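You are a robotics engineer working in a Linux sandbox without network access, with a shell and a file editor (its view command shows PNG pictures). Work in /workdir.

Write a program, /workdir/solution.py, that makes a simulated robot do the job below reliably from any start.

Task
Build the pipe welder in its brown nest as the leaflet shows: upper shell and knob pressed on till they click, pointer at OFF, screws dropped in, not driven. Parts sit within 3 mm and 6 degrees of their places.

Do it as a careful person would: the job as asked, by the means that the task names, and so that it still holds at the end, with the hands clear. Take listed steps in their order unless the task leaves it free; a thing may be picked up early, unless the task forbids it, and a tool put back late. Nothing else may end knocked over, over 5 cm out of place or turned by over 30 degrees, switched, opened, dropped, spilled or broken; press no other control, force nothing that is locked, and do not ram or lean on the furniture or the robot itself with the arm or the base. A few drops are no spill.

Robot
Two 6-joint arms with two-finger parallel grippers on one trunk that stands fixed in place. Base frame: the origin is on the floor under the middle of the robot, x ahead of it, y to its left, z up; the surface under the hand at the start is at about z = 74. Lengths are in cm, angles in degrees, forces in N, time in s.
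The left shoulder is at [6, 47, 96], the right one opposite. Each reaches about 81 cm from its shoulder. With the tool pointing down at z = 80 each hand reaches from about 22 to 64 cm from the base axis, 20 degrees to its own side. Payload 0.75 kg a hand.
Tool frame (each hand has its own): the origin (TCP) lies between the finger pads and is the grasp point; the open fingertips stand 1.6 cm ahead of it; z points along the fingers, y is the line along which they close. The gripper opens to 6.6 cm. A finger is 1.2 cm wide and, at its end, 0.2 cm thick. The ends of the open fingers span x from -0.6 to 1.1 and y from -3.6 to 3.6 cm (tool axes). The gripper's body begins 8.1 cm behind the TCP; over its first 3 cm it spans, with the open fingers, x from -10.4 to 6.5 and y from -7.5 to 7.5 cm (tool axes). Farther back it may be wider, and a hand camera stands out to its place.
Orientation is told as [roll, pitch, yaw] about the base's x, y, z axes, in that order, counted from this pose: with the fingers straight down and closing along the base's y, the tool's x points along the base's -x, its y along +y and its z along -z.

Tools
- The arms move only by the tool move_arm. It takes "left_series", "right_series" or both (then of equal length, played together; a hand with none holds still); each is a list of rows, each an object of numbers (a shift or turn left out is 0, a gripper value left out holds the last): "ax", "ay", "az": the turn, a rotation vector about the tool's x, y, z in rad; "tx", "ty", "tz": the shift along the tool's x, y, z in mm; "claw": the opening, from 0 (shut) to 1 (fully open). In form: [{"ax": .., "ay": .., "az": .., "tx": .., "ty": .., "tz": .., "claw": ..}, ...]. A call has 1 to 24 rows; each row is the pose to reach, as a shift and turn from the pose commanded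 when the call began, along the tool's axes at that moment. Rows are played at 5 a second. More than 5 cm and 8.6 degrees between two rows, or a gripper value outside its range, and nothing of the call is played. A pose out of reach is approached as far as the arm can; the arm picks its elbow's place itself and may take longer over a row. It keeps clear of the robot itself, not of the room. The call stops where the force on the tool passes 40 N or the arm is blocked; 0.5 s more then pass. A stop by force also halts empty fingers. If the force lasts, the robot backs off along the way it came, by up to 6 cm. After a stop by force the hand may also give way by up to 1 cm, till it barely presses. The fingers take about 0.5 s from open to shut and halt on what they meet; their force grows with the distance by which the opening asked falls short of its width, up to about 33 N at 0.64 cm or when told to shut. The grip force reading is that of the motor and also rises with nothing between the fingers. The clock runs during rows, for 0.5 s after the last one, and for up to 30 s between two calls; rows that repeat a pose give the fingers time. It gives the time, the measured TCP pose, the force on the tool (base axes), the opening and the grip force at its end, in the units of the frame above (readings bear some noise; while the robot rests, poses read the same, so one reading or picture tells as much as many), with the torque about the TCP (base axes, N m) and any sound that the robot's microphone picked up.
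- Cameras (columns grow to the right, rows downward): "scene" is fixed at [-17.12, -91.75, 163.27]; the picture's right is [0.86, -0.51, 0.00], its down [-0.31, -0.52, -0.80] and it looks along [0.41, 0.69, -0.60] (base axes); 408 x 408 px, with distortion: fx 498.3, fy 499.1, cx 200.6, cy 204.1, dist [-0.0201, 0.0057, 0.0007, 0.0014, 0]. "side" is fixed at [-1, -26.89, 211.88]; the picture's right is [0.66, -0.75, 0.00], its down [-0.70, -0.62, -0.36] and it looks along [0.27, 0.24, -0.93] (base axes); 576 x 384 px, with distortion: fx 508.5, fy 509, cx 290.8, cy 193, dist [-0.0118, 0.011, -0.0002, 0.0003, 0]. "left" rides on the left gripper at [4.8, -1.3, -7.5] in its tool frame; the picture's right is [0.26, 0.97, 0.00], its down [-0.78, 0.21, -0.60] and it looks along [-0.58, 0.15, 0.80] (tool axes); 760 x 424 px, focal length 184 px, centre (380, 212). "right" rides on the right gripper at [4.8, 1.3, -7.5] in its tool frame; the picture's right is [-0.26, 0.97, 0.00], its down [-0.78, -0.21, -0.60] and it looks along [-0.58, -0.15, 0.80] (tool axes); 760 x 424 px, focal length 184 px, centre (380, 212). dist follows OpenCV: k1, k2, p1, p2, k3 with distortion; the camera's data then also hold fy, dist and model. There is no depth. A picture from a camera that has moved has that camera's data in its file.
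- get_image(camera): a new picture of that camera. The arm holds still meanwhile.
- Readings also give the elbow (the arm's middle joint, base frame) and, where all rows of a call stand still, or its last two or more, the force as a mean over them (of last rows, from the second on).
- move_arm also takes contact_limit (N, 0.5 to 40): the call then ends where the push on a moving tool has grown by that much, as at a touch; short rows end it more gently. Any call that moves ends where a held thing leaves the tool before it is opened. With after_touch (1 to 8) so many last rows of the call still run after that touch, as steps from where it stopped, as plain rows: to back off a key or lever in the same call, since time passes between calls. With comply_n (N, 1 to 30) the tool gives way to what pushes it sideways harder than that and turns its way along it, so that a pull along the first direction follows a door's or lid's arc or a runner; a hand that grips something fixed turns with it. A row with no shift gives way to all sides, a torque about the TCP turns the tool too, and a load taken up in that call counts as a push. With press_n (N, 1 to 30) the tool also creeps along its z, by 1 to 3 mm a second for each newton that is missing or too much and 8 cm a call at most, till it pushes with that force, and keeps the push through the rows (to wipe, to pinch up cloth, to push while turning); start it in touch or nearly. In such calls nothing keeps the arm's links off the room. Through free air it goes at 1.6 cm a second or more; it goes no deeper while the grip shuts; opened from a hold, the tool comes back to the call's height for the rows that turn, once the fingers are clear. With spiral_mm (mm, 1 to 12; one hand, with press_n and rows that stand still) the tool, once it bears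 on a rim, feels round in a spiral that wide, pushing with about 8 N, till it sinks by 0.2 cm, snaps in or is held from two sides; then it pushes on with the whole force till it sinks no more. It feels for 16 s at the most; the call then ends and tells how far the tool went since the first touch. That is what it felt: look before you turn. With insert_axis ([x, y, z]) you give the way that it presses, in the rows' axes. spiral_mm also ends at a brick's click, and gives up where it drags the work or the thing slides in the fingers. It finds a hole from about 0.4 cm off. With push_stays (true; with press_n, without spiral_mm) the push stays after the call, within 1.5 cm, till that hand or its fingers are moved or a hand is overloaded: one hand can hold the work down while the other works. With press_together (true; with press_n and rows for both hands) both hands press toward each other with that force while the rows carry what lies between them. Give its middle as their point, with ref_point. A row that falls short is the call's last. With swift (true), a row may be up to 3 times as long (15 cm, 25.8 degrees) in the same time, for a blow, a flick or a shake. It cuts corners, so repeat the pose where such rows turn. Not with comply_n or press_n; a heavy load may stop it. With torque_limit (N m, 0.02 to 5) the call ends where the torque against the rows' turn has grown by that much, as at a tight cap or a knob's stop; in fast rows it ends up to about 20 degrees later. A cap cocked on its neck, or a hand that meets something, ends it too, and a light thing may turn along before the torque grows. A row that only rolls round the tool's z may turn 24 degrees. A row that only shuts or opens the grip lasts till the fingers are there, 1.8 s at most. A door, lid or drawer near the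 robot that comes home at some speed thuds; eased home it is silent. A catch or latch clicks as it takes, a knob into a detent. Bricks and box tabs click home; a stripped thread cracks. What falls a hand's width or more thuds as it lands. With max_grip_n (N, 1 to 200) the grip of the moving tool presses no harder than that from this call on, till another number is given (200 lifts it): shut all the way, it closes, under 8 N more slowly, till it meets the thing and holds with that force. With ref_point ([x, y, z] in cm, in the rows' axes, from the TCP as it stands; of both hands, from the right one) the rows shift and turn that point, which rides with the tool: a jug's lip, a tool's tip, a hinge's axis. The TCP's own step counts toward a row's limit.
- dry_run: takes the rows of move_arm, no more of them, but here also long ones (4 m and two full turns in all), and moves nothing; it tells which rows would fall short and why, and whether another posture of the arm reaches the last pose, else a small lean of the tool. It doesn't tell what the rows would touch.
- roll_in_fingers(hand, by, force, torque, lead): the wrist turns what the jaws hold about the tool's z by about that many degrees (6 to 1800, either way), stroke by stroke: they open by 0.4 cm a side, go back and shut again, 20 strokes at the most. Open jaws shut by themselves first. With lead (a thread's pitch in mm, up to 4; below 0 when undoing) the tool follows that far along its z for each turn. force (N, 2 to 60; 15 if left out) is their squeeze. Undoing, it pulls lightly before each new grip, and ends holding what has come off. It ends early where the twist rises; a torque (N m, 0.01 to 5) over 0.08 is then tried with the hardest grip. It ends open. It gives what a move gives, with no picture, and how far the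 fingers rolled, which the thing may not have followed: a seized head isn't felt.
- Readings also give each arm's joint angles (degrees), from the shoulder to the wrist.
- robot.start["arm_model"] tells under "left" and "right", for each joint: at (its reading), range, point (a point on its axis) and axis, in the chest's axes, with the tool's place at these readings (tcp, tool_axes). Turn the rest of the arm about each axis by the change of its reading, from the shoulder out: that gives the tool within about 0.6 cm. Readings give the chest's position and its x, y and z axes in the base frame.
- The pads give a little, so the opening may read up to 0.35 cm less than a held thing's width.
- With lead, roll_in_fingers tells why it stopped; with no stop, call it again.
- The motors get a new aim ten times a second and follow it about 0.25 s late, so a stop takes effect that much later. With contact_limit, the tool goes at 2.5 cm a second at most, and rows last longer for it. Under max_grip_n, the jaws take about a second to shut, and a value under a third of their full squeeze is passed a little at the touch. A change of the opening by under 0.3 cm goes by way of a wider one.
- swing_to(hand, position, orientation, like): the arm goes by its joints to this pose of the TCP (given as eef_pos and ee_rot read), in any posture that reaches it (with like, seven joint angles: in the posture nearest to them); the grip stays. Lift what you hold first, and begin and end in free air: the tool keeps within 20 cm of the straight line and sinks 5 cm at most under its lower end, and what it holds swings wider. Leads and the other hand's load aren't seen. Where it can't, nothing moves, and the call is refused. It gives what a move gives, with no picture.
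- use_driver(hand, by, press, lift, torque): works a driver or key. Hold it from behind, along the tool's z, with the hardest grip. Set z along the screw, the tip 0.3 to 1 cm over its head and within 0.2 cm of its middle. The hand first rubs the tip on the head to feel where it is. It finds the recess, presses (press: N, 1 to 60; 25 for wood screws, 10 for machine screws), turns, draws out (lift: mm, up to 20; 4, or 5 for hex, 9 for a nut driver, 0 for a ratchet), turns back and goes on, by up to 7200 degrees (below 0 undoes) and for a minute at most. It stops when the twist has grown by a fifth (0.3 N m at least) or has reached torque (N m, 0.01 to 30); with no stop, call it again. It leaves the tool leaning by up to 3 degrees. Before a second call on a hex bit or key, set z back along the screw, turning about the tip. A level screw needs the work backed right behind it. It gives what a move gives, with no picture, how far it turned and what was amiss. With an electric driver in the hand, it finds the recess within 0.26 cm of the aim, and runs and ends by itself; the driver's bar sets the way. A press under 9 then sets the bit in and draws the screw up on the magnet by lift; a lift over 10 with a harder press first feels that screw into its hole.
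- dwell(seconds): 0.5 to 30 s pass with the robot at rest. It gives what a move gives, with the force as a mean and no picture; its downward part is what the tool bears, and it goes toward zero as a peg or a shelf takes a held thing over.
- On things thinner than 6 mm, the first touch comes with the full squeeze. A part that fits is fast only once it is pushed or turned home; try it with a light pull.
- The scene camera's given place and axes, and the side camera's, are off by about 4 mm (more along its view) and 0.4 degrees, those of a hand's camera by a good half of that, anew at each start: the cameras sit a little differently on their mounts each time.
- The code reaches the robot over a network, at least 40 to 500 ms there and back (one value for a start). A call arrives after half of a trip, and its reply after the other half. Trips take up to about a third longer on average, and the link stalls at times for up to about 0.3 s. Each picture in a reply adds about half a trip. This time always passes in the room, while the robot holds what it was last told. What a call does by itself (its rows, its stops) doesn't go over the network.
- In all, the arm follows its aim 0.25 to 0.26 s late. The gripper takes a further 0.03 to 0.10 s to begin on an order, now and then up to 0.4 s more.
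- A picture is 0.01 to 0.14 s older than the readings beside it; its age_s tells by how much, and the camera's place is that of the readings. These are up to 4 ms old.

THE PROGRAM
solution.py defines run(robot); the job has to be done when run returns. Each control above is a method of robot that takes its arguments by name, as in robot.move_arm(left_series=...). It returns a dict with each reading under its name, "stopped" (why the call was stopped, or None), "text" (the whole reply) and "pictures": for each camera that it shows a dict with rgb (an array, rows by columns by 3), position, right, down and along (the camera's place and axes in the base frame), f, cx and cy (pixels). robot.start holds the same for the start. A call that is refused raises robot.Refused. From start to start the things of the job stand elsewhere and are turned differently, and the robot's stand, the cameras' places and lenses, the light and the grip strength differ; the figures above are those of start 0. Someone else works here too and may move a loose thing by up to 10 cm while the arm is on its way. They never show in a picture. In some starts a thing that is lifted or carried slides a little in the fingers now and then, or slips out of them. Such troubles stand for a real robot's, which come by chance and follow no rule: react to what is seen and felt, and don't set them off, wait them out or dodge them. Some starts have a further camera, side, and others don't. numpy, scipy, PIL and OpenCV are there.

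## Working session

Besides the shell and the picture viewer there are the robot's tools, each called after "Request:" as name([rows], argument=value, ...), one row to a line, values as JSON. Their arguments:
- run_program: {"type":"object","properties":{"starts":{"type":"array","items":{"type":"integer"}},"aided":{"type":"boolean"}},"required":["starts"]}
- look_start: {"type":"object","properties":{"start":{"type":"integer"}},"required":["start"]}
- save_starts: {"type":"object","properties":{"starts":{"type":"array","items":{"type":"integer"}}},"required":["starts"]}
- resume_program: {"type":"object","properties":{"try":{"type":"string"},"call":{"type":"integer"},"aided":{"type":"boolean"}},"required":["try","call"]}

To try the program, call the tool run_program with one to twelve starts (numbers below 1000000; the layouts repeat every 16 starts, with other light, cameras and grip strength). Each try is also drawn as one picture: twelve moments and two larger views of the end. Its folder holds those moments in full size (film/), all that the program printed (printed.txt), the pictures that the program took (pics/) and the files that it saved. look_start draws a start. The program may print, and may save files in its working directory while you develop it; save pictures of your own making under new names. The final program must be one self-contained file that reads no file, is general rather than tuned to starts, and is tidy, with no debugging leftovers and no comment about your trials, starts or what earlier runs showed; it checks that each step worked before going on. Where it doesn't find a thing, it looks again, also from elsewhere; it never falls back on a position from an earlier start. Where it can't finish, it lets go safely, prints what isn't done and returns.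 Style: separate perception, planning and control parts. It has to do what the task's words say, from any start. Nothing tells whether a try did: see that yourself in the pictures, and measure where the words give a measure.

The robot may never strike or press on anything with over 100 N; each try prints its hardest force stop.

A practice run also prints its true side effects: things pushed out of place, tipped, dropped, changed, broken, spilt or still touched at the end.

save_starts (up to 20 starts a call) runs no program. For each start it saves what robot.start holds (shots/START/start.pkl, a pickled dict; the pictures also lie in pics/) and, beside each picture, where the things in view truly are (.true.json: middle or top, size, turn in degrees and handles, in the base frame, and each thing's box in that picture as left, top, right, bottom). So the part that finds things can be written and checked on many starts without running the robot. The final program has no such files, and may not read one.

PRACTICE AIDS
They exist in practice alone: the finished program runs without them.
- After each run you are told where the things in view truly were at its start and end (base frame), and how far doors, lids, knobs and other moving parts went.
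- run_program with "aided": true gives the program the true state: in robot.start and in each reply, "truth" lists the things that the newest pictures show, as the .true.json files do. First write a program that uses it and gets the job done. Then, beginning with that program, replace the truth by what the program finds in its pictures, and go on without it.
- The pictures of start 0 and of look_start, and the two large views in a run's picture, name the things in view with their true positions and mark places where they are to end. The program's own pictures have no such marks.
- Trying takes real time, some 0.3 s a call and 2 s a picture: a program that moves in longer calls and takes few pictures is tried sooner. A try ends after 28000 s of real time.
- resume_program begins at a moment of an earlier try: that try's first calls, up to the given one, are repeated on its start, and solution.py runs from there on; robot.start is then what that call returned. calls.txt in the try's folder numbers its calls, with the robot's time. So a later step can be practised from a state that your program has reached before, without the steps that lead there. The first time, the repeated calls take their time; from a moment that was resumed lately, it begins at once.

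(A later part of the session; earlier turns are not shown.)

```bash
cd /workdir; cat src/g_arm.py src/h_plan.py
```

```text
FULL_GAP = 6.6
TIP = np.array([TIP_X, 0.0, TIP_Z])


class Mishap(Exception):
    """A step can't go on as planned."""


class Arm:
    """Moves a hand to true poses, allowing for the sag and the friction of its joints."""

    def __init__(self, robot, side, sounds):
        self.robot, self.side, self.sounds = robot, side, sounds
        self.chain = Chain(robot.start["arm_model"][side], robot.start["chest position"])
        self.calibration = Calibration(self.chain)
        self._take(robot.start)
        self.camera = HandCamera(robot.start["pictures"][side], self.read_pose, self.calibration)
        self.heading = np.zeros(6)
        self.trim = np.zeros(3)
        self.aim, self.aim_lost = self._command(self.joints, self.heading), True

    def _take(self, reply):
        angles = Rotation.from_euler("xyz", reply[self.side + "_ee_rot"], degrees=True)
        self.read_pose = pose(reply[self.side + "_eef_pos"], angles.as_matrix()) @ DOWN
        self.joints = self.chain.solve(self.read_pose)
        self.gap = reply[self.side + "_finger_gap"]
        self.force, self.grip = np.array(reply[self.side + "_contact_force"]), reply[self.side + "_grip_force"]
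        self.reply = reply
        self.sounds += re.findall("snap|pop", str(reply.get("heard", "")))

    @property
    def tool(self):
        return self.calibration.tool(self.joints)

    def _slack(self, joints):
        """How far each joint sags from its command, and how far friction holds it to either side of that."""
        tool, points, _ = self.chain.frames(joints)
        outward = about_z(np.radians(joints[0]))[:, 0]
        elbow, wrist, hand = (np.array([points[2], points[3], tool[:3, 3]]) - points[0]) @ outward / 50
        sag = np.array([0, 0.38 * elbow + 0.66 * wrist + 0.33 * hand, 1.0 * (wrist - elbow) + 0.2 * (hand - elbow),
                        0, 0.6 * (hand - wrist) - 0.12, 0])
        return sag, np.array([0.17, 0.3, 0.25, 0.15, 0.28, 0.2]) + 0.45 * np.abs(sag)

    def _command(self, joints, heading):
        """The pose to command so that joints moving with a heading (-1 to 1 each) come to these angles."""
        sag, friction = self._slack(joints)
        return shifted(self.chain.forward(joints - sag + heading * friction), self.trim)

    def _send(self, aims, gap=None, **options):
        """Plays commanded poses."""
        steps, last = [], self.aim
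        for aim in aims:
            count = int(max(length(aim[:3, 3] - last[:3, 3]) / 4.8, angle_between(last, aim) / 8.3)) + 1
            steps += [blend(last, aim, (k + 1) / count) for k in range(count)]
            last = aim
        for first in range(0, len(steps), 24):
            rows = []
            for aim in steps[first:first + 24]:
                step = inverse(self.aim) @ aim
                rows.append(dict(zip(("tx", "ty", "tz", "ax", "ay", "az"),
                                     np.r_[10 * step[:3, 3], spin_vector(step)].tolist())))
                if gap is not None:
                    rows[-1]["claw"] = float(np.clip(gap / FULL_GAP, 0, 1))
            self._take(self.robot.move_arm(**{self.side + "_series": rows}, **options))
            self.aim = aim
            self.aim_lost |= "out of reach" in self.reply["text"]
            if self.reply["stopped"]:
                self.heading, self.trim, self.aim = np.zeros(6), np.zeros(3), self.read_pose
                self.aim_lost = True
                raise Mishap(self.reply["stopped"])

    def _follow(self, path, gap=None, **options):
        """Leads the joints through a list of angles."""
        aims, last = [], self.joints
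        for joints in path:
            self.heading = np.clip(self.heading + (joints - last) / 0.15, -1, 1)
            aims.append(self._command(joints, self.heading))
            last = joints
        self._send(aims, gap, **options)

    def _line(self, start, end, step):
        """The joints along a straight line of the tool; it slows down toward its end."""
        count = int(max(length(end[:3, 3] - start[:3, 3]) / step, angle_between(start, end) / 6)) + 1
        shares = np.r_[np.arange(1, count), count - 0.35, count] / count
        return [self.calibration.joints(blend(start, end, share)) for share in shares]

    def glide(self, *tools, step=2.0, gap=None, **options):
        """Moves in straight lines through tool poses, by about step cm in a row."""
        path, last = [], self.tool
        for tool in tools:
            path += self._line(last, tool, step)
            last = tool
        self._follow(path, gap, **options)

    def _swing(self, start, end):
        """The joints along the way that turns them all evenly."""
        samples = [self.chain.forward(start + (end - start) * share) for share in np.linspace(0, 1, 9)]
        count = int(sum(max(length(b[:3, 3] - a[:3, 3]) / 4.0, angle_between(a, b) / 7.5)
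                        for a, b in zip(samples, samples[1:]))) + 1
        return [start + (end - start) * share for share in np.r_[0.4, np.arange(1, count), count - 0.35, count] / count]

    def travel(self, tool, gap=None, cruise=0.0):
        """Moves through free air to a tool pose, crossing over with the fingertips no lower than a height."""
        if self.aim_lost:
            self.find_aim()
        self.trim = np.zeros(3)
        start = self.tool
        rise, over = (shifted(end, max(0.0, cruise - apply(end, TIP)[2]) * UP) for end in (start, tool))
        path = self._line(start, rise, 2.5)[:-2] + [self.calibration.joints(rise)]
        path += self._swing(path[-1], self.calibration.joints(over))
        if over[2, 3] > tool[2, 3] + 0.01:
            path += self._line(over, tool, 2.5)
        self._follow(path, gap)
        droop = tool[2, 3] - self.tool[2, 3]
        if self.aim_lost:
            self.find_aim()
        elif droop > 0.2:
            self.trim = UP * min(droop, 1.0)

    def find_aim(self):
        """Gives the arm a known command again. The hand has to be in free air."""
        aim = self._command(self.joints, np.zeros(6))
        angles = Rotation.from_matrix((aim @ DOWN)[:3, :3]).as_euler("xyz", degrees=True)
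        self.aim_lost = False
        try:
            self._take(self.robot.swing_to(hand=self.side, position=aim[:3, 3].tolist(), orientation=angles.tolist(),
                                           like=self.reply[self.side + "_joint angles"]))
            self.aim = aim
        except self.robot.Refused:
            pass

    def push(self, *shifts, gap=None, **options):
        """Shifts the command as it stands by each of some vectors in turn, one in a row."""
        self._send([shifted(self.aim, shift) for shift in shifts], gap, **options)

    def sweep(self, *shifts):
        """Takes the fingertips to each of some offsets in turn: sideways by the wrist alone, up or down by the arm."""
        wrist = apply(self.aim, [0, 0, -self.chain.hand])
        lever = apply(self.aim, TIP) - wrist
        self._send([pose(wrist + shift * UP, spin(np.cross(UP, shift) / lever[2])) @ pose(-wrist) @ self.aim
                    for shift in shifts])

    def rise(self, height, gap=None):
        """Lifts the hand straight up, gently at first."""
        start = self.tool
        lifts = [lift for lift in (0.15, 0.35, 0.6, 1.0, 1.6, 2.4, 3.5, 5.0, 7.0) if lift < height] + [height]
        self._follow([self.calibration.joints(shifted(start, lift * UP)) for lift in lifts], gap)

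    def sink(self, depth, step=0.12):
        """Lowers the command of a hand that last moved down."""
        count = int(abs(depth) / step) + 1
        self.push(*[-UP * depth * (k + 1) / count for k in range(count)])

    def relax(self):
        """Stops pressing on what the hand touches, without lifting it."""
        eased = self._command(self.joints, np.zeros(6))
        share = min(1.0, (0.6 + 0.055 * max(self.force[2], 0)) / max(eased[2, 3] - self.aim[2, 3], 0.1))
        self.heading = self.heading * (1 - share)
        self._send([blend(self.aim, eased, share)])

    def axes_at(self, tool):
        """Outward from the shoulder, sideways and up, as rows."""
        return about_z(np.radians(self.chain.bearing(tool[:3, 3]))).T

    def home_in(self, tool, point=TIP, across=0.08, along=0.12, tries=4, gap=None, clear=0.0):
        """Brings a point of the tool to its place in a pose, always arriving from the same side.

        clear lengthens the straight way down. Returns what is left of the way.
        """
        outward, sideways, _ = self.axes_at(tool)
        side = sideways * (-1 if self.side == "right" else 1)
        for attempt in range(tries):
            run_up = shifted(tool, (0.9 + clear) * UP - 0.35 * outward + 0.35 * side)
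            path = self._line(self.tool, run_up, 1.5)[:-1]
            path[-1] = self.calibration.joints(run_up)
            path += [self.calibration.joints(shifted(tool, lift * UP + short * (side - outward)))
                     for lift, short in ((0.8 + clear, 0.1), (0.65 + clear, 0), (0.35 + clear / 3, 0), (0.12, 0), (0, 0))]
            self._follow(path, gap)
            miss = apply(tool, point) - apply(self.tool, point)
            if self.force[2] > 5.5:
                self.trim = self.trim + max(miss[2], 0.15) * UP
            elif length(miss[:2]) < across and abs(miss[2]) < along:
                break
            else:
                self.trim = self.trim + np.clip(miss, -1, 1) * (1.0 if attempt == 0 else 0.75)
        return miss

    def set_gap(self, gap, **options):
        self._send([self.aim], gap, **options)

    def close(self, gap, gently):
        """Grips. A gentle start lets the part settle between the fingers."""
        for force in (7, 200) if gently else (200,):
            self.set_gap(gap, max_grip_n=force)

    def look(self):
        """A view from the hand's camera."""
        reply = self.robot.get_image(camera=self.side)
        self.sounds += re.findall("snap|pop", str(reply.get("heard", "")))
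        picture = reply["pictures"][self.side]
        return picture, self.camera.view(picture, self.gap)
# ======================================================================================
# Planning: grasps, and ways to bring a part to its seat
# ======================================================================================


def finger_points(gap):
    """Points on the fingers, in the tool's frame."""
    points = []
    for rise in np.r_[np.arange(0, 2.5, 0.2), np.arange(2.5, 7.1, 0.75)]:
        inner, outer = gap / 2 + FINGER_TAPER * rise, gap / 2 + 0.2 + 0.43 * min(rise, 5.6)
        xs = np.linspace(-0.13 - 0.365 * rise, 0.84 + (0.2 if rise < 5 else 0.3) * rise, 5 + int(rise))
        points += [(x, sign * y, TIP_Z - rise) for x in xs for y in (inner, outer) for sign in (-1, 1)]
    return np.array(points)


BODY_POINTS = np.array([(x, y, z) for z in (-8.1, -11.1, -15.0) for x, half in (
    (-10.4, 3.0), (-8.0, 3.0), (-5.5, 3.0), (-3.0, 7.5), (0.0, 7.5), (3.0, 7.5), (4.8, 3.5), (6.5, 3.5))
                        for y in np.linspace(-half, half, 7)])
BODY_GUARD = np.array([(9.1, 0, -9), (-6, 0, -9)] + [(x, side * y, -9) for side in (-1, 1)
                                                     for x, y in ((0, 10.7), (7, 7.5), (-4.5, 7.5))])
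STAND_EDGE = 15.2
BENCH_EDGE = -19.0
LEANS = (0, 8, -8, 16, -16, 24, -24, 32, -32, 40, -38, 46, -44, 52)
OPENING, LETTING_GO = 0.9, 0.36
DETOUR = 20.0


class Grasp:
    """A way to hold a part: hand is the tool's pose in the part's frame."""

    def __init__(self, cost, point, yaw, width, lean, back, spare):
        self.cost, self.point, self.width, self.lean, self.spare = cost, np.array(point, float), width, lean, spare
        self.hand = pose(point) @ turn("z", yaw - 90) @ DOWN @ turn("y", -lean) @ pose(-TIP - back * UP)

    def gap(self, twist=0.0):
        """The opening with which the fingers come down."""
        return min(self.width + OPENING + abs(twist) / 40, FULL_GAP)

    def twisted(self, place, twist):
        """The pose into which the closing fingers turn a part."""
        pivot = apply(place, self.point)
        return pose(pivot) @ turn("z", twist) @ pose(-pivot) @ place


def grasps_of(kind, upright=True):
    leans = LEANS if upright else LEANS + (90, -90, 70, -70, 110, -110, 136, -136, 128, -128, 142, -142)
    if kind.screw and upright:
        leans = [lean for lean in leans if lean >= 0]
    return [Grasp(3 * rank + 12 * back + kind.big * max(0, abs(lean) - 20), point, yaw + flip, width, lean,
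                  back - kind.depth, rank >= len(kind.grips))
            for rank, (point, yaw, width) in enumerate(kind.grips + kind.spare) for flip in (0, 180) for lean in leans
            for back in ((0,) if upright else (0, 0.2, 0.35))]


def tool_lean(tool):
    return 180 - lean_of(tool)


class Judge:
    """Rates poses of a hand among the things on the bench. Lower is better; None means impossible."""

    def __init__(self, relief):
        self.relief = relief
        self._fingers = {}

    def fingers_room(self, tool, gap, margin):
        gap = round(gap, 1)
        if gap not in self._fingers:
            self._fingers[gap] = finger_points(gap)
        return self.relief.room(apply(tool, self._fingers[gap]), margin)

    def widest(self, tool, width):
        """How wide there is room to open the fingers round a part."""
        spare = next((spare for spare in (1.2, 0.9, 0.7, 0.5) if self.fingers_room(tool, width + spare, 0.1) > 0), LETTING_GO)
        return min(width + spare, FULL_GAP)

    def opening(self, tool, least):
        """The opening with which the fingers best come down round a part."""
        spare = next((spare for spare in (0.9, 0.6, 0.3) if self.fingers_room(tool, least + spare, 0.4) > 0), 0)
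        return min(least + spare, FULL_GAP)

    def reach(self, arm, tool, lift):
        chain = arm.chain
        if chain.stretch(tool) < -4:
            return None
        for height in (lift, 0):
            joints = arm.calibration.joints(shifted(tool, height * UP))
            read = chain.forward(joints)
            if not chain.reaches(read, 0.7) or apply(read, BODY_GUARD)[:, 0].min() < STAND_EDGE:
                return None
        return (4 * max(0.0, 2.5 - chain.stretch(read)) + 1.5 * max(0.0, joints[1] - 65)
                + 0.2 * max(0.0, abs(joints[5]) - 140) + 0.5 * max(0.0, 30 - joints[4]))

    def hand(self, arm, tool, gap, lift, sink=0.0):
        """sink: how much higher than planned the hand may let go."""
        if tool[2, 2] > -0.56 or abs(tool[2, 1]) > 0.45:
            return None
        cost = self.reach(arm, tool, lift)
        if cost is None or self.relief.room(apply(tool, BODY_POINTS), 0.6) < 0.3:
            return None
        for margin, penalty in ((0.4, 0), (0.2, 4), (0.1, 10), (0.0, 25)):
            if self.fingers_room(tool, gap, margin) + sink > 0.02:
                return cost + penalty + 40 * abs(tool[2, 1])
        return None

    def best(self, arm, hand, places, gap, lift, lean_cost, sink=0.0):
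        """The cost and the best of some poses of a part that look alike."""
        rated = []
        for place in places:
            tool = place @ hand
            cost = self.hand(arm, tool, gap, lift, sink)
            if cost is not None:
                spun = abs(arm.chain.solve(tool)[5])
                rated.append((cost + lean_cost * tool_lean(tool) + 0.01 * spun, place))
        return min(rated, key=lambda item: item[0]) if rated else (None, None)

    def vantage(self, arm, point, distance, slope, spun, gap):
        """A free pose from which the camera has a point in view; slope tells how obliquely."""
        bearing = arm.chain.bearing(point)
        options = itertools.product(range(-20, 57, 4), range(-90, 91, 15), (0, 3, 6), (0, 2, 4, 6))
        for lean, swivel, farther, outward in sorted(options, key=lambda item: np.abs(item) @ (0.1, 0.05, 0.7, 0.7)):
            tool = turn("z", bearing) @ turn("y", -lean) @ turn("z", spun + swivel) @ DOWN
            aim = [4.8 - slope * (distance + farther), 0, distance + farther - 7.5]
            tool = shifted(tool, point + [outward, 0, 0] - apply(tool, aim))
            cost = self.reach(arm, tool, 0)
            if cost is not None and cost < 3 and self.relief.room(apply(tool, BODY_POINTS), 1.5) > 1.5 and \
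                    self.fingers_room(tool, gap, 1.0) > 1:
                return tool
        return None

    def pressing(self, arms, point):
        """The arm and the pose with which shut fingertips best press on a point, or None."""
        rated = []
        for arm, lean in itertools.product(arms, LEANS[:9]):
            hand = Grasp(0, (0, 0, 0.5 * abs(np.sin(np.radians(lean)))), 0, 0, lean, 0, False).hand
            cost, place = self.best(arm, hand, [flat_pose(*point, yaw) for yaw in range(0, 360, 20)], 0, 3.0, 0.5, 0.2)
            if cost is not None:
                rated.append((cost, arm, place @ hand))
        return min(rated, key=lambda item: item[0])[1:] if rated else None


class Move:
    """One pick and place: the arm, the grasp, and the part's pose before and after.

    twist: how far the closing fingers turn the part.
    """

    def __init__(self, cost, arm, grasp, start, twist, goal=None, to_seat=False):
        self.cost, self.arm, self.grasp, self.start, self.twist = cost, arm, grasp, start, twist
        self.goal, self.to_seat = goal, to_seat

    def ending(self, cost, goal, to_seat):
        return Move(self.cost + cost, self.arm, self.grasp, self.start, self.twist, goal, to_seat)


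def cheapest(moves):
    return min((move for move in moves if move is not None), key=lambda move: move.cost, default=None)


class Planner:
    """Finds the next move for a part: straight to its seat, or to a free spot from which that is easier.

    Grasps like those that have failed count as dearer.
    """

    def __init__(self, scene, arms, name, failed=()):
        self.scene, self.arms, self.name, self.kind = scene, arms, name, KINDS[name]
        self.judge = Judge(scene.relief(without=[name]))
        self.place = scene.places[name]
        self.grasps = grasps_of(self.kind, lean_of(self.place) < 45)
        for grasp, other in itertools.product(self.grasps, failed):
            grasp.cost += (other.width == grasp.width) * (10 if abs(other.lean - grasp.lean) < 10 else 5)
        seats = [scene.seat(name) @ twist for twist in self.kind.alike()]
        self.endings = []
        for arm, grasp in itertools.product(arms, self.grasps):
            cost, goal = self.judge.best(arm, grasp.hand, seats, grasp.width + LETTING_GO, self.kind.entry + 1.5, 0.35,
                                         min(0.3, self.kind.entry / 2))
            if cost is not None and not (grasp.spare and self.kind.stands):
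                self.endings.append((cost + 2 * DETOUR * grasp.spare, arm, grasp, goal))
        self.endings.sort(key=lambda item: item[0] + item[2].cost)

    def pick(self, arm, grasp, place, twists=(0,)):
        for twist in twists:
            starts = [place @ alike for alike in self.kind.alike(True)]
            turned = [grasp.twisted(start, twist) for start in starts] if twist else starts
            cost, best = self.judge.best(arm, grasp.hand, turned, grasp.gap(twist), 3.0, 0.2)
            if cost is not None:
                start = next(start for start, other in zip(starts, turned) if other is best)
                return Move(cost + grasp.cost + abs(twist), arm, grasp, start, twist)
        return None

    def picks(self, place, count, twists=(0,)):
        moves = [self.pick(arm, grasp, place, twists) for arm, grasp in itertools.product(self.arms, self.grasps)]
        return sorted(filter(None, moves), key=lambda move: move.cost)[:count]

    def put(self, picks, spots):
        """The best move that sets the part down in one of some poses."""
        rated = [(pick, self.judge.best(pick.arm, pick.grasp.hand, spots, pick.grasp.gap(), 3.0, 0.2)) for pick in picks]
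        return cheapest(pick.ending(cost + DETOUR, spot, False) for pick, (cost, spot) in rated if cost is not None)

    def direct(self, place):
        best = None
        for cost, arm, grasp, goal in self.endings:
            if best is not None and cost + grasp.cost >= best.cost:
                break
            pick = self.pick(arm, grasp, place)
            best = cheapest([best, pick and pick.ending(cost, goal, True)])
        return best

    def free_spots(self, side, near):
        """Poses of the part on one of its sides, on level ground with room round them, nearest to a point first."""
        kind, relief = self.kind, self.judge.relief
        side = shifted(side, -apply(side, kind.middle) * [1, 1, 0] - apply(side, kind.skin)[:, 2].min() * UP)
        body = np.unique(np.round(apply(side, kind.skin) * [2, 2, 0]) / 2, axis=0)
        base = body * (0.6 if kind.big else 2.0)
        grid = np.array(list(itertools.product(np.arange(-36, 39, 2.0), np.arange(-15, 12, 2.0), [0.0])))
        grid[:, 2] = relief.height(apply(self.scene.station, grid), 0.0)[0]
        for x, y, level in grid[np.argsort(np.linalg.norm(apply(self.scene.station, grid) - near, axis=1))]:
            for yaw in range(0, 360, 30) if level < 1.1 else ():
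                spot = flat_pose(x, y, level, yaw)
                points, spot = apply(spot, body), self.scene.station @ spot
                if points[:, 1].min() > BENCH_EDGE + 1 and points[:, 0].max() < 40 and \
                        relief.room(apply(spot, body), 0.8 if kind.big else 1.8) > -0.1 and \
                        relief.height(apply(spot, base), 0.0)[0].min() > level - 0.1:
                    yield spot @ side

    def detour(self, to_beat, twists=(0,)):
        """The best move to an upright pose from which the part can go to its seat."""
        picks = self.picks(self.place, None, twists)
        picks = [pick for pick in picks if abs(pick.grasp.lean) < 56][:14]
        if not picks or not self.endings:
            return None
        best, floor = None, DETOUR + picks[0].cost + self.endings[0][0]
        for count, spot in enumerate(self.free_spots(pose(), self.place[:3, 3]) if floor < to_beat else ()):
            way = 0.05 * length(spot[:3, 3] - self.place[:3, 3]) + 0.01 * count
            if floor + way + 2 >= to_beat:
                break
            move = self.put(picks, [spot])
            onward = self.direct(spot) if move is not None and move.cost + way < to_beat else None
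            if onward is not None and move.cost + onward.cost + way < to_beat:
                best, to_beat = move, move.cost + onward.cost + way
        return best

    def turn_round(self):
        """A move that lays a fallen part so that it can then be stood up, or taken to its seat."""
        picks = self.picks(self.place, 30)
        sides = [side for side, _ in self.kind.sides() if 45 < lean_of(side) < 135]
        if lean_of(self.place) < 135:
            sides = [min(sides, key=lambda side: length(side[2, :3] - self.place[2, :3]))]
        if self.kind.turns == ROUND:
            sides = [side @ alike for side in sides for alike in self.kind.alike()[::2]]
        standing = [grasp for grasp in self.grasps if 36 < abs(grasp.lean) < 56]
        for side in sides if picks else ():
            handy = picks[0].arm.chain.shoulder * [1, 0.6, 0] + [32, 0, BENCH_Z]
            for spot in itertools.islice(self.free_spots(side, handy), 240):
                move = self.put(picks, [spot])
                if move is not None and not self.kind.stands:
                    if self.direct(spot):
                        return move
                elif move is not None:
                    onward = filter(None, (self.pick(move.arm, grasp, spot) for grasp in standing))
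                    upright = [shifted(turn("z", yaw), apply(spot, self.kind.middle) * [1, 1, 0]
                                       + apply(spot, self.kind.skin)[:, 2].min() * UP) for yaw in range(0, 360, 30)]
                    if self.put(list(onward), upright):
                        return move
        return None

    def put_back(self, move, held):
        """A move that stands a held part on the bench, with the hand turned as it was meant to be if need be."""
        for hand in (inverse(held), move.grasp.hand):
            for spot in itertools.islice(self.free_spots(pose(), self.place[:3, 3]), 600):
                if self.judge.hand(move.arm, spot @ hand, move.grasp.gap(), 3.0) is not None:
                    return Move(0, move.arm, move.grasp, self.place, 0, spot @ hand @ held)
        return Move(0, move.arm, move.grasp, self.place, 0, move.start @ move.grasp.hand @ held)

    def next_move(self):
        if not self.kind.stands:
            return self.direct(self.place) or (self.turn_round() if lean_of(self.place) > 45 else None)
        if lean_of(self.place) > 45:
            return self.detour(np.inf) or self.turn_round()
        direct = self.direct(self.place)
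        return self.detour(np.inf if direct is None else direct.cost) or direct or self.detour(np.inf, (14, -14, 28, -28))
```

```bash
cd /workdir; cat src/b_shapes.py; cat src/k_run.py; cat dev/sol_full.py
```

```text
# ======================================================================================
# Shapes: the fingers, the work station and the parts
# ======================================================================================

BLACK, DARK, WHITE, GREY = (35, 35, 37), (46, 46, 47), (245, 244, 240), (185, 186, 184)
BROWN, BENCH, STEEL = (142, 99, 79), (140, 160, 144), (195, 195, 195)
YELLOW, RED, GREEN = (248, 208, 35), (185, 65, 66), (65, 155, 90)
ORANGE, BLUE, BRASS = (230, 148, 70), (82, 122, 195), (192, 165, 92)

TIP_Z = 1.6
TIP_X = 0.35
FINGER_TAPER = 0.102
FINGER_SIDE = np.array([
    (-0.13, 1.585, 0.2), (-2.66, -5.35, 2.3), (-2.6, -7.05, 2.73), (1.87, -7.05, 2.73), (1.92, -5.92, 2.69),
    (2.384, -5.675, 2.69), (2.663, -5.291, 2.69), (2.73, -4.82, 2.69), (2.567, -4.374, 2.69), (2.15, -3.93, 2.6),
    (1.86, -3.53, 2.48), (0.84, 1.605, 0.2)])


def fingers(gap):
    """Both fingers in the tool's frame. They taper, so that their tips stand closest together."""
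    side, outer = FINGER_SIDE[:, :2], gap / 2 + FINGER_SIDE[:, 2]
    inner = gap / 2 + FINGER_TAPER * (TIP_Z - side[:, 1])
    pair = loft([(side, -outer), (side, -inner)], BLACK) + loft([(side, inner), (side, outer)], BLACK)
    return pair.moved(turn("x", 90))


BENCH_Z = 74.0
BENCH_NEAR_EDGE = 17.3
NEST = (-17.5, 17.5, -7.5, 7.5, 1.0)
RACK = (-10.5, 10.5, 11.7, 15.32, 0.4)
TRAY = (21.0, 40.0, 0.5, 17.52, 0.6)
REST = (-40.0, -21.0, 0.5, 7.52, 0.6)
PINS = [(3.41, 5.97), (9.81, 4.95), (11.01, 0.51), (5.98, -3.2), (0.76, -3.2), (3.5, -5.92)]


def plate(bounds, colour, screw_colour):
    x0, x1, y0, y1, top = bounds
    edge = rectangle(x0, x1, y0, y1)
    layers = [(0.14, 0), (0.042, 0.042), (0, 0.14), (0, top - 0.14), (0.042, top - 0.042), (0.14, top)]
    heads = [decal(circle(x, y, 0.4, 10), top + 0.05, screw_colour)
             for x in (x0 + 0.8, x1 - 0.8) for y in (y0 + 0.8, y1 - 0.8)]
    return join([loft([(inset(edge, depth), z) for depth, z in layers], colour)] + heads)


def station_shape():
    """The fixed plates. Their frame lies on the bench under the nest: x along it, y toward the rack."""
    pin = lathe([(0.4, 1.0), (0.4, 1.78), (0.23, 2.11)], GREY, 10)
    holder = lathe([(0.6, 0.6), (0.6, 1.5)], (205, 205, 202), 12)
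    return join([plate(NEST, BROWN, STEEL), plate(RACK, BROWN, STEEL), plate(REST, BROWN, STEEL),
                 plate(TRAY, (217, 220, 218), (130, 130, 130)),
                 decal(rectangle(-4.52, -0.98, 0.79, 4.83), 1.07, WHITE),
                 block(-12.5, -10.5, 1.61, 4.0, 1.0, 2.05, WHITE), block(-36.7, -34.7, 2.8, 5.2, 0.6, 1.63, WHITE),
                 block(-8.25, 8.25, 12.82, 14.23, 0.4, 1.68, BROWN),
                 block(34.75, 35.25, 12.44, 15.96, 0.6, 1.36, (170, 170, 170))]
                + [pin.at(x, y) for x, y in PINS] + [holder.at(x, 3.5) for x in (23.6, 28.2)])


STATION = station_shape()
PLATES = join([block(*bounds[:4], 0, bounds[4], colour) for bounds, colour in (
    (NEST, BROWN), (RACK, BROWN), (REST, BROWN), (TRAY, (217, 220, 218)))])
BENCH_TOP = join([decal(rectangle(x0, x1, -19.8, 50), -0.01, colour) for x0, x1, colour in (
    (-70, 43, BENCH), (43, 43.8, (60, 50, 40)), (43.8, 50, (179, 159, 124)))])
LEAFLET_SLOPE = 63.5
LEAFLET = block(-21, 21, 0, 29.7, -0.3, 0, WHITE).moved(turn("x", LEAFLET_SLOPE))
LEAFLET_ROOM = join([block(-21.7, 21.7, 0.48 * z - 0.7, 20, z, z + 1, WHITE) for z in range(28)])

SHELL_EDGE = np.array([(-7.04, 5.55), (-7.04, -4.62), (-6.64, -5.39), (-2.78, -5.51), (-2.65, -0.56), (-2.1, 0.45),
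                       (-1.24, 0.98), (6.29, 0.97), (6.94, 1.25), (6.97, 3.66), (5.82, 4.42), (-1.8, 4.55),
                       (-2.64, 5.47)])
NOTCHES = {0: (1, 4.11, 1.51), 8: (1, 1.69, 3.28), 10: (0, 4.15, 2.56)}
SCREW_HOLES = [(-4.735, 4.935), (-5.17, 0.16), (-6.26, -4.875), (-3.362, -4.995), (5.24, 3.445)]
FLOOR = 0.3


def shell_wall(layers, notch_z):
    """A shell's wall through (inset, height) layers; its notches reach from the rim to notch_z."""
    points, notched = [], []
    for number, (start, end) in enumerate(zip(SHELL_EDGE, np.roll(SHELL_EDGE, -1, 0))):
        points.append(start)
        notched.append([False])
        if number in NOTCHES:
            axis, *marks = NOTCHES[number]
            points += [start + (end - start) * (mark - start[axis]) / (end[axis] - start[axis]) for mark in marks]
            notched += [[False, True], [True, False]]
    repeats, cut = [len(marks) for marks in notched], np.concatenate(notched)
    return loft([(np.repeat(inset(np.array(points), depth), repeats, 0), np.where(cut & rim, notch_z, z))
                 for depth, z, rim in layers], YELLOW, caps=False)


def lower_shell_shape():
    top, hole = 1.89, (70, 45, 15)
    wall = shell_wall([(0.83, 0, False), (0.25, 0.25, False), (0, 0.83, False), (0, top, True), (0.24, top, True),
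                       (0.24, 0.83, False), (0.42, 0.42, False), (0.83, FLOOR, False)], 1.2)
    boss = lathe([(0.365, FLOOR), (0.365, 1.86)], YELLOW, 12) + decal(circle(0, 0, 0.085, 6), 1.86, hole)
    sockets = [join([lathe([(0.485, FLOOR), (0.485, 0.79)], YELLOW), decal(circle(0, 0, 0.485), 0.79, colour),
                     decal(circle(0, 0, 0.3, 12), 0.794, YELLOW), decal(circle(0, 0, 0.24, 12), 0.798, hole)]
                    ).at(-3.92, y) for y, colour in ((2.15, RED), (3.48, GREEN))]
    pockets = [fence(rectangle(*box), inset(rectangle(*box), 0.14), FLOOR, z, YELLOW) for box, z in (
        ((-6.13, -3.78, -3.95, -0.6), 1.09), ((-1.62, 0.34, 1.42, 3.98), 1.0), ((0.62, 1.78, 1.62, 3.78), 1.0))]
    ribs = [block(2.46, 4.24, 3.34, 3.64, FLOOR, 1.2, YELLOW), block(5.84, 6.14, 1.6, 3.39, FLOOR, 1.2, YELLOW)]
    post = prism(np.array([(-0.395, -1.84), (0.395, -1.84), (0.395, -1.1), (0.14, -1.1), (0.14, -1.63),
                           (-0.14, -1.63), (-0.14, -1.1), (-0.395, -1.1)]), FLOOR, 1.49, YELLOW)
    posts = [post.moved(flat_pose(-5.98, 2.81, 0, yaw)) for yaw in (0, 180)]
    return join([wall, decal(inset(SHELL_EDGE, 0.83), FLOOR - 0.004, YELLOW)] + sockets + pockets + ribs + posts
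                + [boss.at(x, y) for x, y in SCREW_HOLES])


def upper_shell_shape():
    top, radius, hole = 1.91, 0.79, (60, 35, 12)
    rounding = [(inset(SHELL_EDGE, radius * (1 - np.cos(angle))), top - radius * (1 - np.sin(angle)))
                for angle in np.radians([0, 30, 60, 90])]
    return join([shell_wall([(0, 0, True), (0, top - radius, False)], 0.62), loft(rounding, YELLOW, caps=False),
                 decal(inset(SHELL_EDGE, radius), top - 0.004, YELLOW),
                 decal(rectangle(-0.72, 3.86, 1.05, 2.63), top + 0.01, (95, 93, 90)),
                 decal(circle(-4.955, -2.78, 0.37, 12), top, hole)]
                + [decal(circle(*SCREW_HOLES[number], 0.185, 10), top, hole) for number in (1, 4)]
                + [lathe([(0.362, 1.2), (0.362, top + 0.01)], YELLOW, 12).at(*SCREW_HOLES[number])
                   for number in (0, 2, 3)])


def heater_shape():
    half = [(1.6, 2.59), (-3.22, 2.59), (-8.0, 1.29), (-8.49, 0.69)]
    flange = prism(rectangle(-3.48, -0.05, -2.68, 2.68, 0.44), 6.48, 7.53, DARK).moved(turn("y", 90))
    return join([prism(np.array(half + [(x, -y) for x, y in half[::-1]]), 1.0, 2.56, STEEL), flange,
                 block(1.6, 6.48, -2.69, 2.69, 0, 3.48, (115, 142, 162)),
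                 block(7.17, 7.84, -1.59, 1.59, 3.36, 3.51, STEEL),
                 block(7.53, 8.28, -1.2, 1.2, 1.1, 2.6, DARK), block(8.28, 8.53, -1.66, 1.66, 0.6, 2.99, DARK)]
                + [decal(circle(x, 0, 0.453, 12), 2.56, (65, 68, 67)) for x in (-7.31, -4.11, -0.72)]
                + [decal(rectangle(x - 0.076, x + 0.076, -1.48, 1.48), 3.48, (65, 85, 100)) for x in (4.1, 5.1, 6.1)])


def thermostat_shape():
    return join([block(-0.99, 0.99, -1.48, 1.48, 0, 0.26, STEEL), block(-0.95, 0.95, -1.43, 0.25, 0.26, 1.45, STEEL),
                 lathe([(0.3, 1.45), (0.3, 4.03), (0.2, 4.2)], BRASS, 12).at(0, -0.49),
                 lathe([(0.51, 0.26), (0.51, 1.39)], WHITE, 12).at(0, 0.915)]
                + [block(-0.92, 0.92, 0.66, 1.17, z - 0.04, z, (195, 140, 102)) for z in (0.68, 1.08)])


def necked_shape(back):
    """The body, neck and flange that the rocker switch and the mains inlet share."""
    return join([block(0, 0.85, -0.94, 0.94, 0, 1.29, DARK), block(0.85, 1.25, -0.757, 0.757, 0, 1.29, DARK),
                 block(1.25, 1.48, -1.036, 1.036, 0, 1.5, DARK)]).at(back)


def inlet_shape():
    rings = [decal(circle(-0.7, y, radius, 12), 0.75 + 0.004 * layer, colour).moved(turn("y", 90))
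             for y in (-0.404, 0.404)
             for layer, (radius, colour) in enumerate([(0.358, (130, 130, 130)), (0.248, DARK), (0.117, BRASS)])]
    return join([necked_shape(-0.73)] + rings)


def capacitor_shape():
    end = decal(rectangle(-0.2, 0.2, -0.61, 0.61), 0.98, (62, 92, 162))
    return join([block(-0.38, 0.38, -0.88, 0.88, -0.98, 0.98, BLUE), end, end.moved(turn("x", 180))]).at(0, 0, 0.98)


def indicator_shape(colour):
    return lathe([(0.12, 0), (0.21, 0.17), (0.21, 0.55), (0.333, 0.55), (0.333, 0.73), (0.21, 0.73), (0.21, 2.72),
                  (0.12, 2.89)], colour, 12)


SHAPES = {
    "lower shell": lower_shell_shape(),
    "red indicator": indicator_shape(RED),
    "green indicator": indicator_shape(GREEN),
    "lamp keeper": join([block(-0.6, 0.6, -1.3, 1.3, 0, 1.19, DARK, 0.21)]
                        + [decal(circle(0, y, 0.267, 12), 1.19, (18, 18, 18)) for y in (-0.67, 0.67)]),
    "mica shield": block(-0.094, 0.094, -1.58, 1.58, 0, 2.79, (198, 182, 140)),
    "dial thermostat": thermostat_shape(),
    "shaft bush": fence(circle(0, 0, 0.7, 20), circle(0, 0, 0.335, 20), 0, 1.19, ORANGE),
    "terminal block": join([block(-0.786, 0.786, -1.09, 1.09, 0, 1.98, WHITE)]
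                           + [decal(circle(x, y, 0.234, 10), 1.98, BRASS) for x in (-0.4, 0.4) for y in (-0.55, 0.55)]),
    "blue capacitor": capacitor_shape(),
    "rocker switch": necked_shape(-0.9) + block(0.58, 0.92, -0.74, 0.74, 0.27, 1.21, RED),
    "mains inlet": inlet_shape(),
    "heater unit": heater_shape(),
    "upper shell": upper_shell_shape(),
    "pointer knob": join([lathe([(1.3, 0), (1.3, 0.86), (1.22, 1.0)], DARK, 24),
                          block(-1.125, 1.125, -0.282, 0.282, 1.0, 1.6, DARK),
                          decal(rectangle(0.22, 1.1, -0.108, 0.108), 1.6, WHITE)]),
    "screw": lathe([(0.15, 0), (0.15, 2.5), (0.275, 2.5), (0.275, 2.62), (0.17, 2.72)], STEEL, 10),
}


class Kind:
    """What the leaflet says of a part, and how it can be held.

    seat: its place in the lower shell's frame. entry: the height over the seat at which it begins to go in.
    turns: how many turns about its axis look alike. grips: the fingertips' middle, the direction in which
    they close (a yaw) and the width between them. spare: grips that serve only to set it down elsewhere.
    depth: how far the fingertips reach past a grip's point. flips: whether both its ends are alike.
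    home: its stand in the station's frame, if it has one. nose: the point that has to find the way in.
    slant: how far a part without a chamfer is tipped, so that one edge goes in first.
    drop: how far over its seat it may be let go. buttons: the points at which it is pressed till it clicks.
    crown: the point at which it is pressed if it sticks on the way down. weight: what the hand feels of it, in N.
    sure: the height over the seat at which it is surely in.
    """

    def __init__(self, shape, seat, entry, turns, grips, spare=(), home=None, nose=(0, 0, 0), slant=0.0, drop=0.0,
                 buttons=(), crown=None, depth=0.0, flips=False, weight=0.0, sure=None):
        self.shape, self.seat, self.entry, self.turns = SHAPES[shape], flat_pose(*seat), entry, turns
        self.grips, self.spare, self.slant, self.drop, self.buttons = grips, list(spare), slant, drop, buttons
        self.crown, self.depth, self.flips, self.weight = crown, depth, flips, weight
        self.home, self.nose = None if home is None else flat_pose(*home), np.array(nose, float)
        self.low, self.high = self.shape.corners().min(0), self.shape.corners().max(0)
        self.middle = (self.low + self.high) / 2
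        self.radius = length(self.high - self.low) / 2
        self.footprint = 0.6 * np.sort(self.high - self.low)[1:].prod()
        self.big, self.screw, self.stem = self.radius > 4, shape == "screw", shape.endswith("indicator")
        self.sure, self.stands = sure or entry - 0.35, home is None
        self.skin = self.shape.skin(0.5 if self.big else 0.2)
        self.colours = self.shape.main_colours()

    def alike(self, flipped=False):
        """The turns after which the part looks the same; if flipped, also those that swap its ends."""
        turns = [turn("z", 360 * k / self.turns) for k in range(self.turns)]
        flip = pose(self.middle) @ turn("x", 180) @ pose(-self.middle)
        return turns + [flip @ other for other in turns if flipped and self.flips]

    def offset(self, place, other):
        """How a pose of the part lies from another: sideways, upward, and turned."""
        shift = apply(place, self.middle) - apply(other, self.middle)
        return length(shift[:2]), shift[2], min(angle_between(place @ alike, other) for alike in self.alike(True))

    def sides(self):
        """The ways in which the part can lie, upright first, each with how many turns then look alike."""
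        if self.big:
            return [(pose(), 1)]
        yaws = {1: (0, 90, 180, 270), 2: (0, 90)}.get(self.turns, (0,))
        return ([(pose(), self.turns)] + [(turn("x", 90) @ turn("z", yaw), 1) for yaw in yaws]
                + [(turn("x", 180), self.turns)] * (not self.flips))


ROUND = 24
SHELL_IN_NEST = flat_pose(8.245, 0.0, 1.04)
STEM_GRIP = [((0, 0, 1.95), 0, 0.42)]
KINDS = {
    "lower shell": Kind("lower shell", (0, 0, 0), 0.9, 1,
                        [((-0.2, 2.74, 1.0), 90, 3.55), ((-4.86, -1.6, 1.0), 0, 4.37)]),
    "red indicator": Kind("red indicator", (-3.92, 2.15, 0), 0.79, ROUND, STEM_GRIP, home=(28.2, 3.5, 0.8), drop=0.2),
    "green indicator": Kind("green indicator", (-3.92, 3.48, 0), 0.79, ROUND, STEM_GRIP, home=(23.6, 3.5, 0.8), drop=0.2),
    "lamp keeper": Kind("lamp keeper", (-3.92, 2.815, 0.83), 2.0, 2, [((0, 0, 0.45), 0, 1.2)],
                        [((0, 0, 0.5), 90, 2.6)], drop=0.4),
    "mica shield": Kind("mica shield", (-5.98, 2.81, FLOOR), 1.12, 2, [((0, 0, 1.9), 0, 0.19)],
                        [((0, 0, 1.6), 90, 3.16)], home=(34.95, 14.2, 0.6), slant=2.5, drop=0.1, flips=True),
    "dial thermostat": Kind("dial thermostat", (-4.955, -2.275, FLOOR), 0.76, 1, [((0, -0.5, 0.95), 0, 1.9)],
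                            [((0, -0.49, 2.6), yaw, 0.6) for yaw in range(0, 180, 30)], slant=2.5),
    "shaft bush": Kind("shaft bush", (-4.955, -2.765, 1.8), 2.65, ROUND, [((0, 0, 0.45), 0, 1.4)], drop=1.2,
                       flips=True),
    "terminal block": Kind("terminal block", (-0.64, 2.7, FLOOR), 0.65, 2,
                           [((0, 0, 1.05), 0, 1.58), ((0, 0, 1.5), 90, 2.18)], slant=3, crown=(0, 0, 1.98)),
    "blue capacitor": Kind("blue capacitor", (1.2, 2.7, FLOOR), 0.67, 2,
                           [((0, 0, 1.3), 90, 1.76), ((0, 0, 1.45), 0, 0.76)], slant=4, flips=True,
                           crown=(0, 0, 1.96)),
    "rocker switch": Kind("rocker switch", (3.42, 4.22, 1.2, 90), 0.66, 1,
                          [((-0.5, 0, 0.8), 90, 1.88), ((-0.15, 0, 0.8), 0, 1.82)], crown=(0.1, 0, 1.29)),
    "mains inlet": Kind("mains inlet", (6.5, 2.485, 1.2), 0.66, 1,
                        [((0.01, 0, 0.6), 0, 1.48), ((-0.36, 0, 0.8), 90, 1.88)], crown=(0.2, 0, 1.29)),
    "heater unit": Kind("heater unit", (-15.0, 2.81, 0.03), 1.26, 1, [((2.6, 0, 1.7), 90, 5.38)], nose=(8.4, 0, 0.6),
                        crown=(5.7, 0, 3.48), weight=2.0, sure=0.24),
    "upper shell": Kind("upper shell", (0, 0, 1.89), 0.8, 1,
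                        [((-0.3, 2.74, 0.45), 90, 3.55), ((-4.86, -1.6, 0.45), 0, 4.37)], nose=(-2.5, 0.5, 0), drop=0.15,
                        buttons=[(-3.3, 1.8, 1.91), (0.5, 3.2, 1.91), (-4.9, -1.0, 1.91), (-5.2, 3.0, 1.91)]),
    "pointer knob": Kind("pointer knob", (-4.955, -2.775, 3.85), 0.65, 1, [((0, 0, 1.1), 90, 0.56)]
                         + [((0, 0, 0.35), yaw, 2.6) for yaw in (0, 45, 90, 135)], buttons=[(0, 0, 1.6)]),
}
KINDS.update({"screw %d" % (number + 1): Kind("screw", hole + (1.86,), 1.95, ROUND, [((0, 0, 2.56), 0, 0.55)],
                                              home=(3.5 * (number - 2), 13.52, 0.4), drop=0.5, depth=0.55)
              for number, hole in enumerate(SCREW_HOLES)})


def run(robot):
    lookout = Lookout(robot)
    try:
        lookout.prepare()
    except Mishap as mishap:
        print("Nothing is built:", mishap)
        return
    worker, steps = Worker(lookout), list(KINDS)
    while steps and worker.install(steps[0]):
        steps.pop(0)
    worker.withdraw()
    print("Not done: " + ", ".join(steps) if steps else "The pipe welder is built.")
import sys; sys.path.insert(0,'/workdir/dev')
import lib, traceback
from lib import *
lib.ATTEMPTS=7
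class Late(BaseException): pass
def run(robot):
    s,R=dev_robot(robot); k=Lookout(R); k.prepare(); w=Worker(k); bad=[]
    inner=lib.note
    def timed(*a,**kw):
        inner(*a,**kw)
        if a[0]=='ATTEMPT' and LOG['clock']>2100: raise Late()
    lib.note=timed
    for n in KINDS:
        try: ok=w.install(n)
        except Late: bad.append('late '+n); break
        except Exception:
            note('CRASH',traceback.format_exc()); ok=False; w.upset=True
        dev_truth(R,k.scene,n,s); note('STEP',n,ok,'cpu',time.process_time())
        if not ok:
            bad.append(n); w.withdraw()
            if n.endswith('shell') or len(bad)>2: break
    w.withdraw(); print('bad',bad)
```

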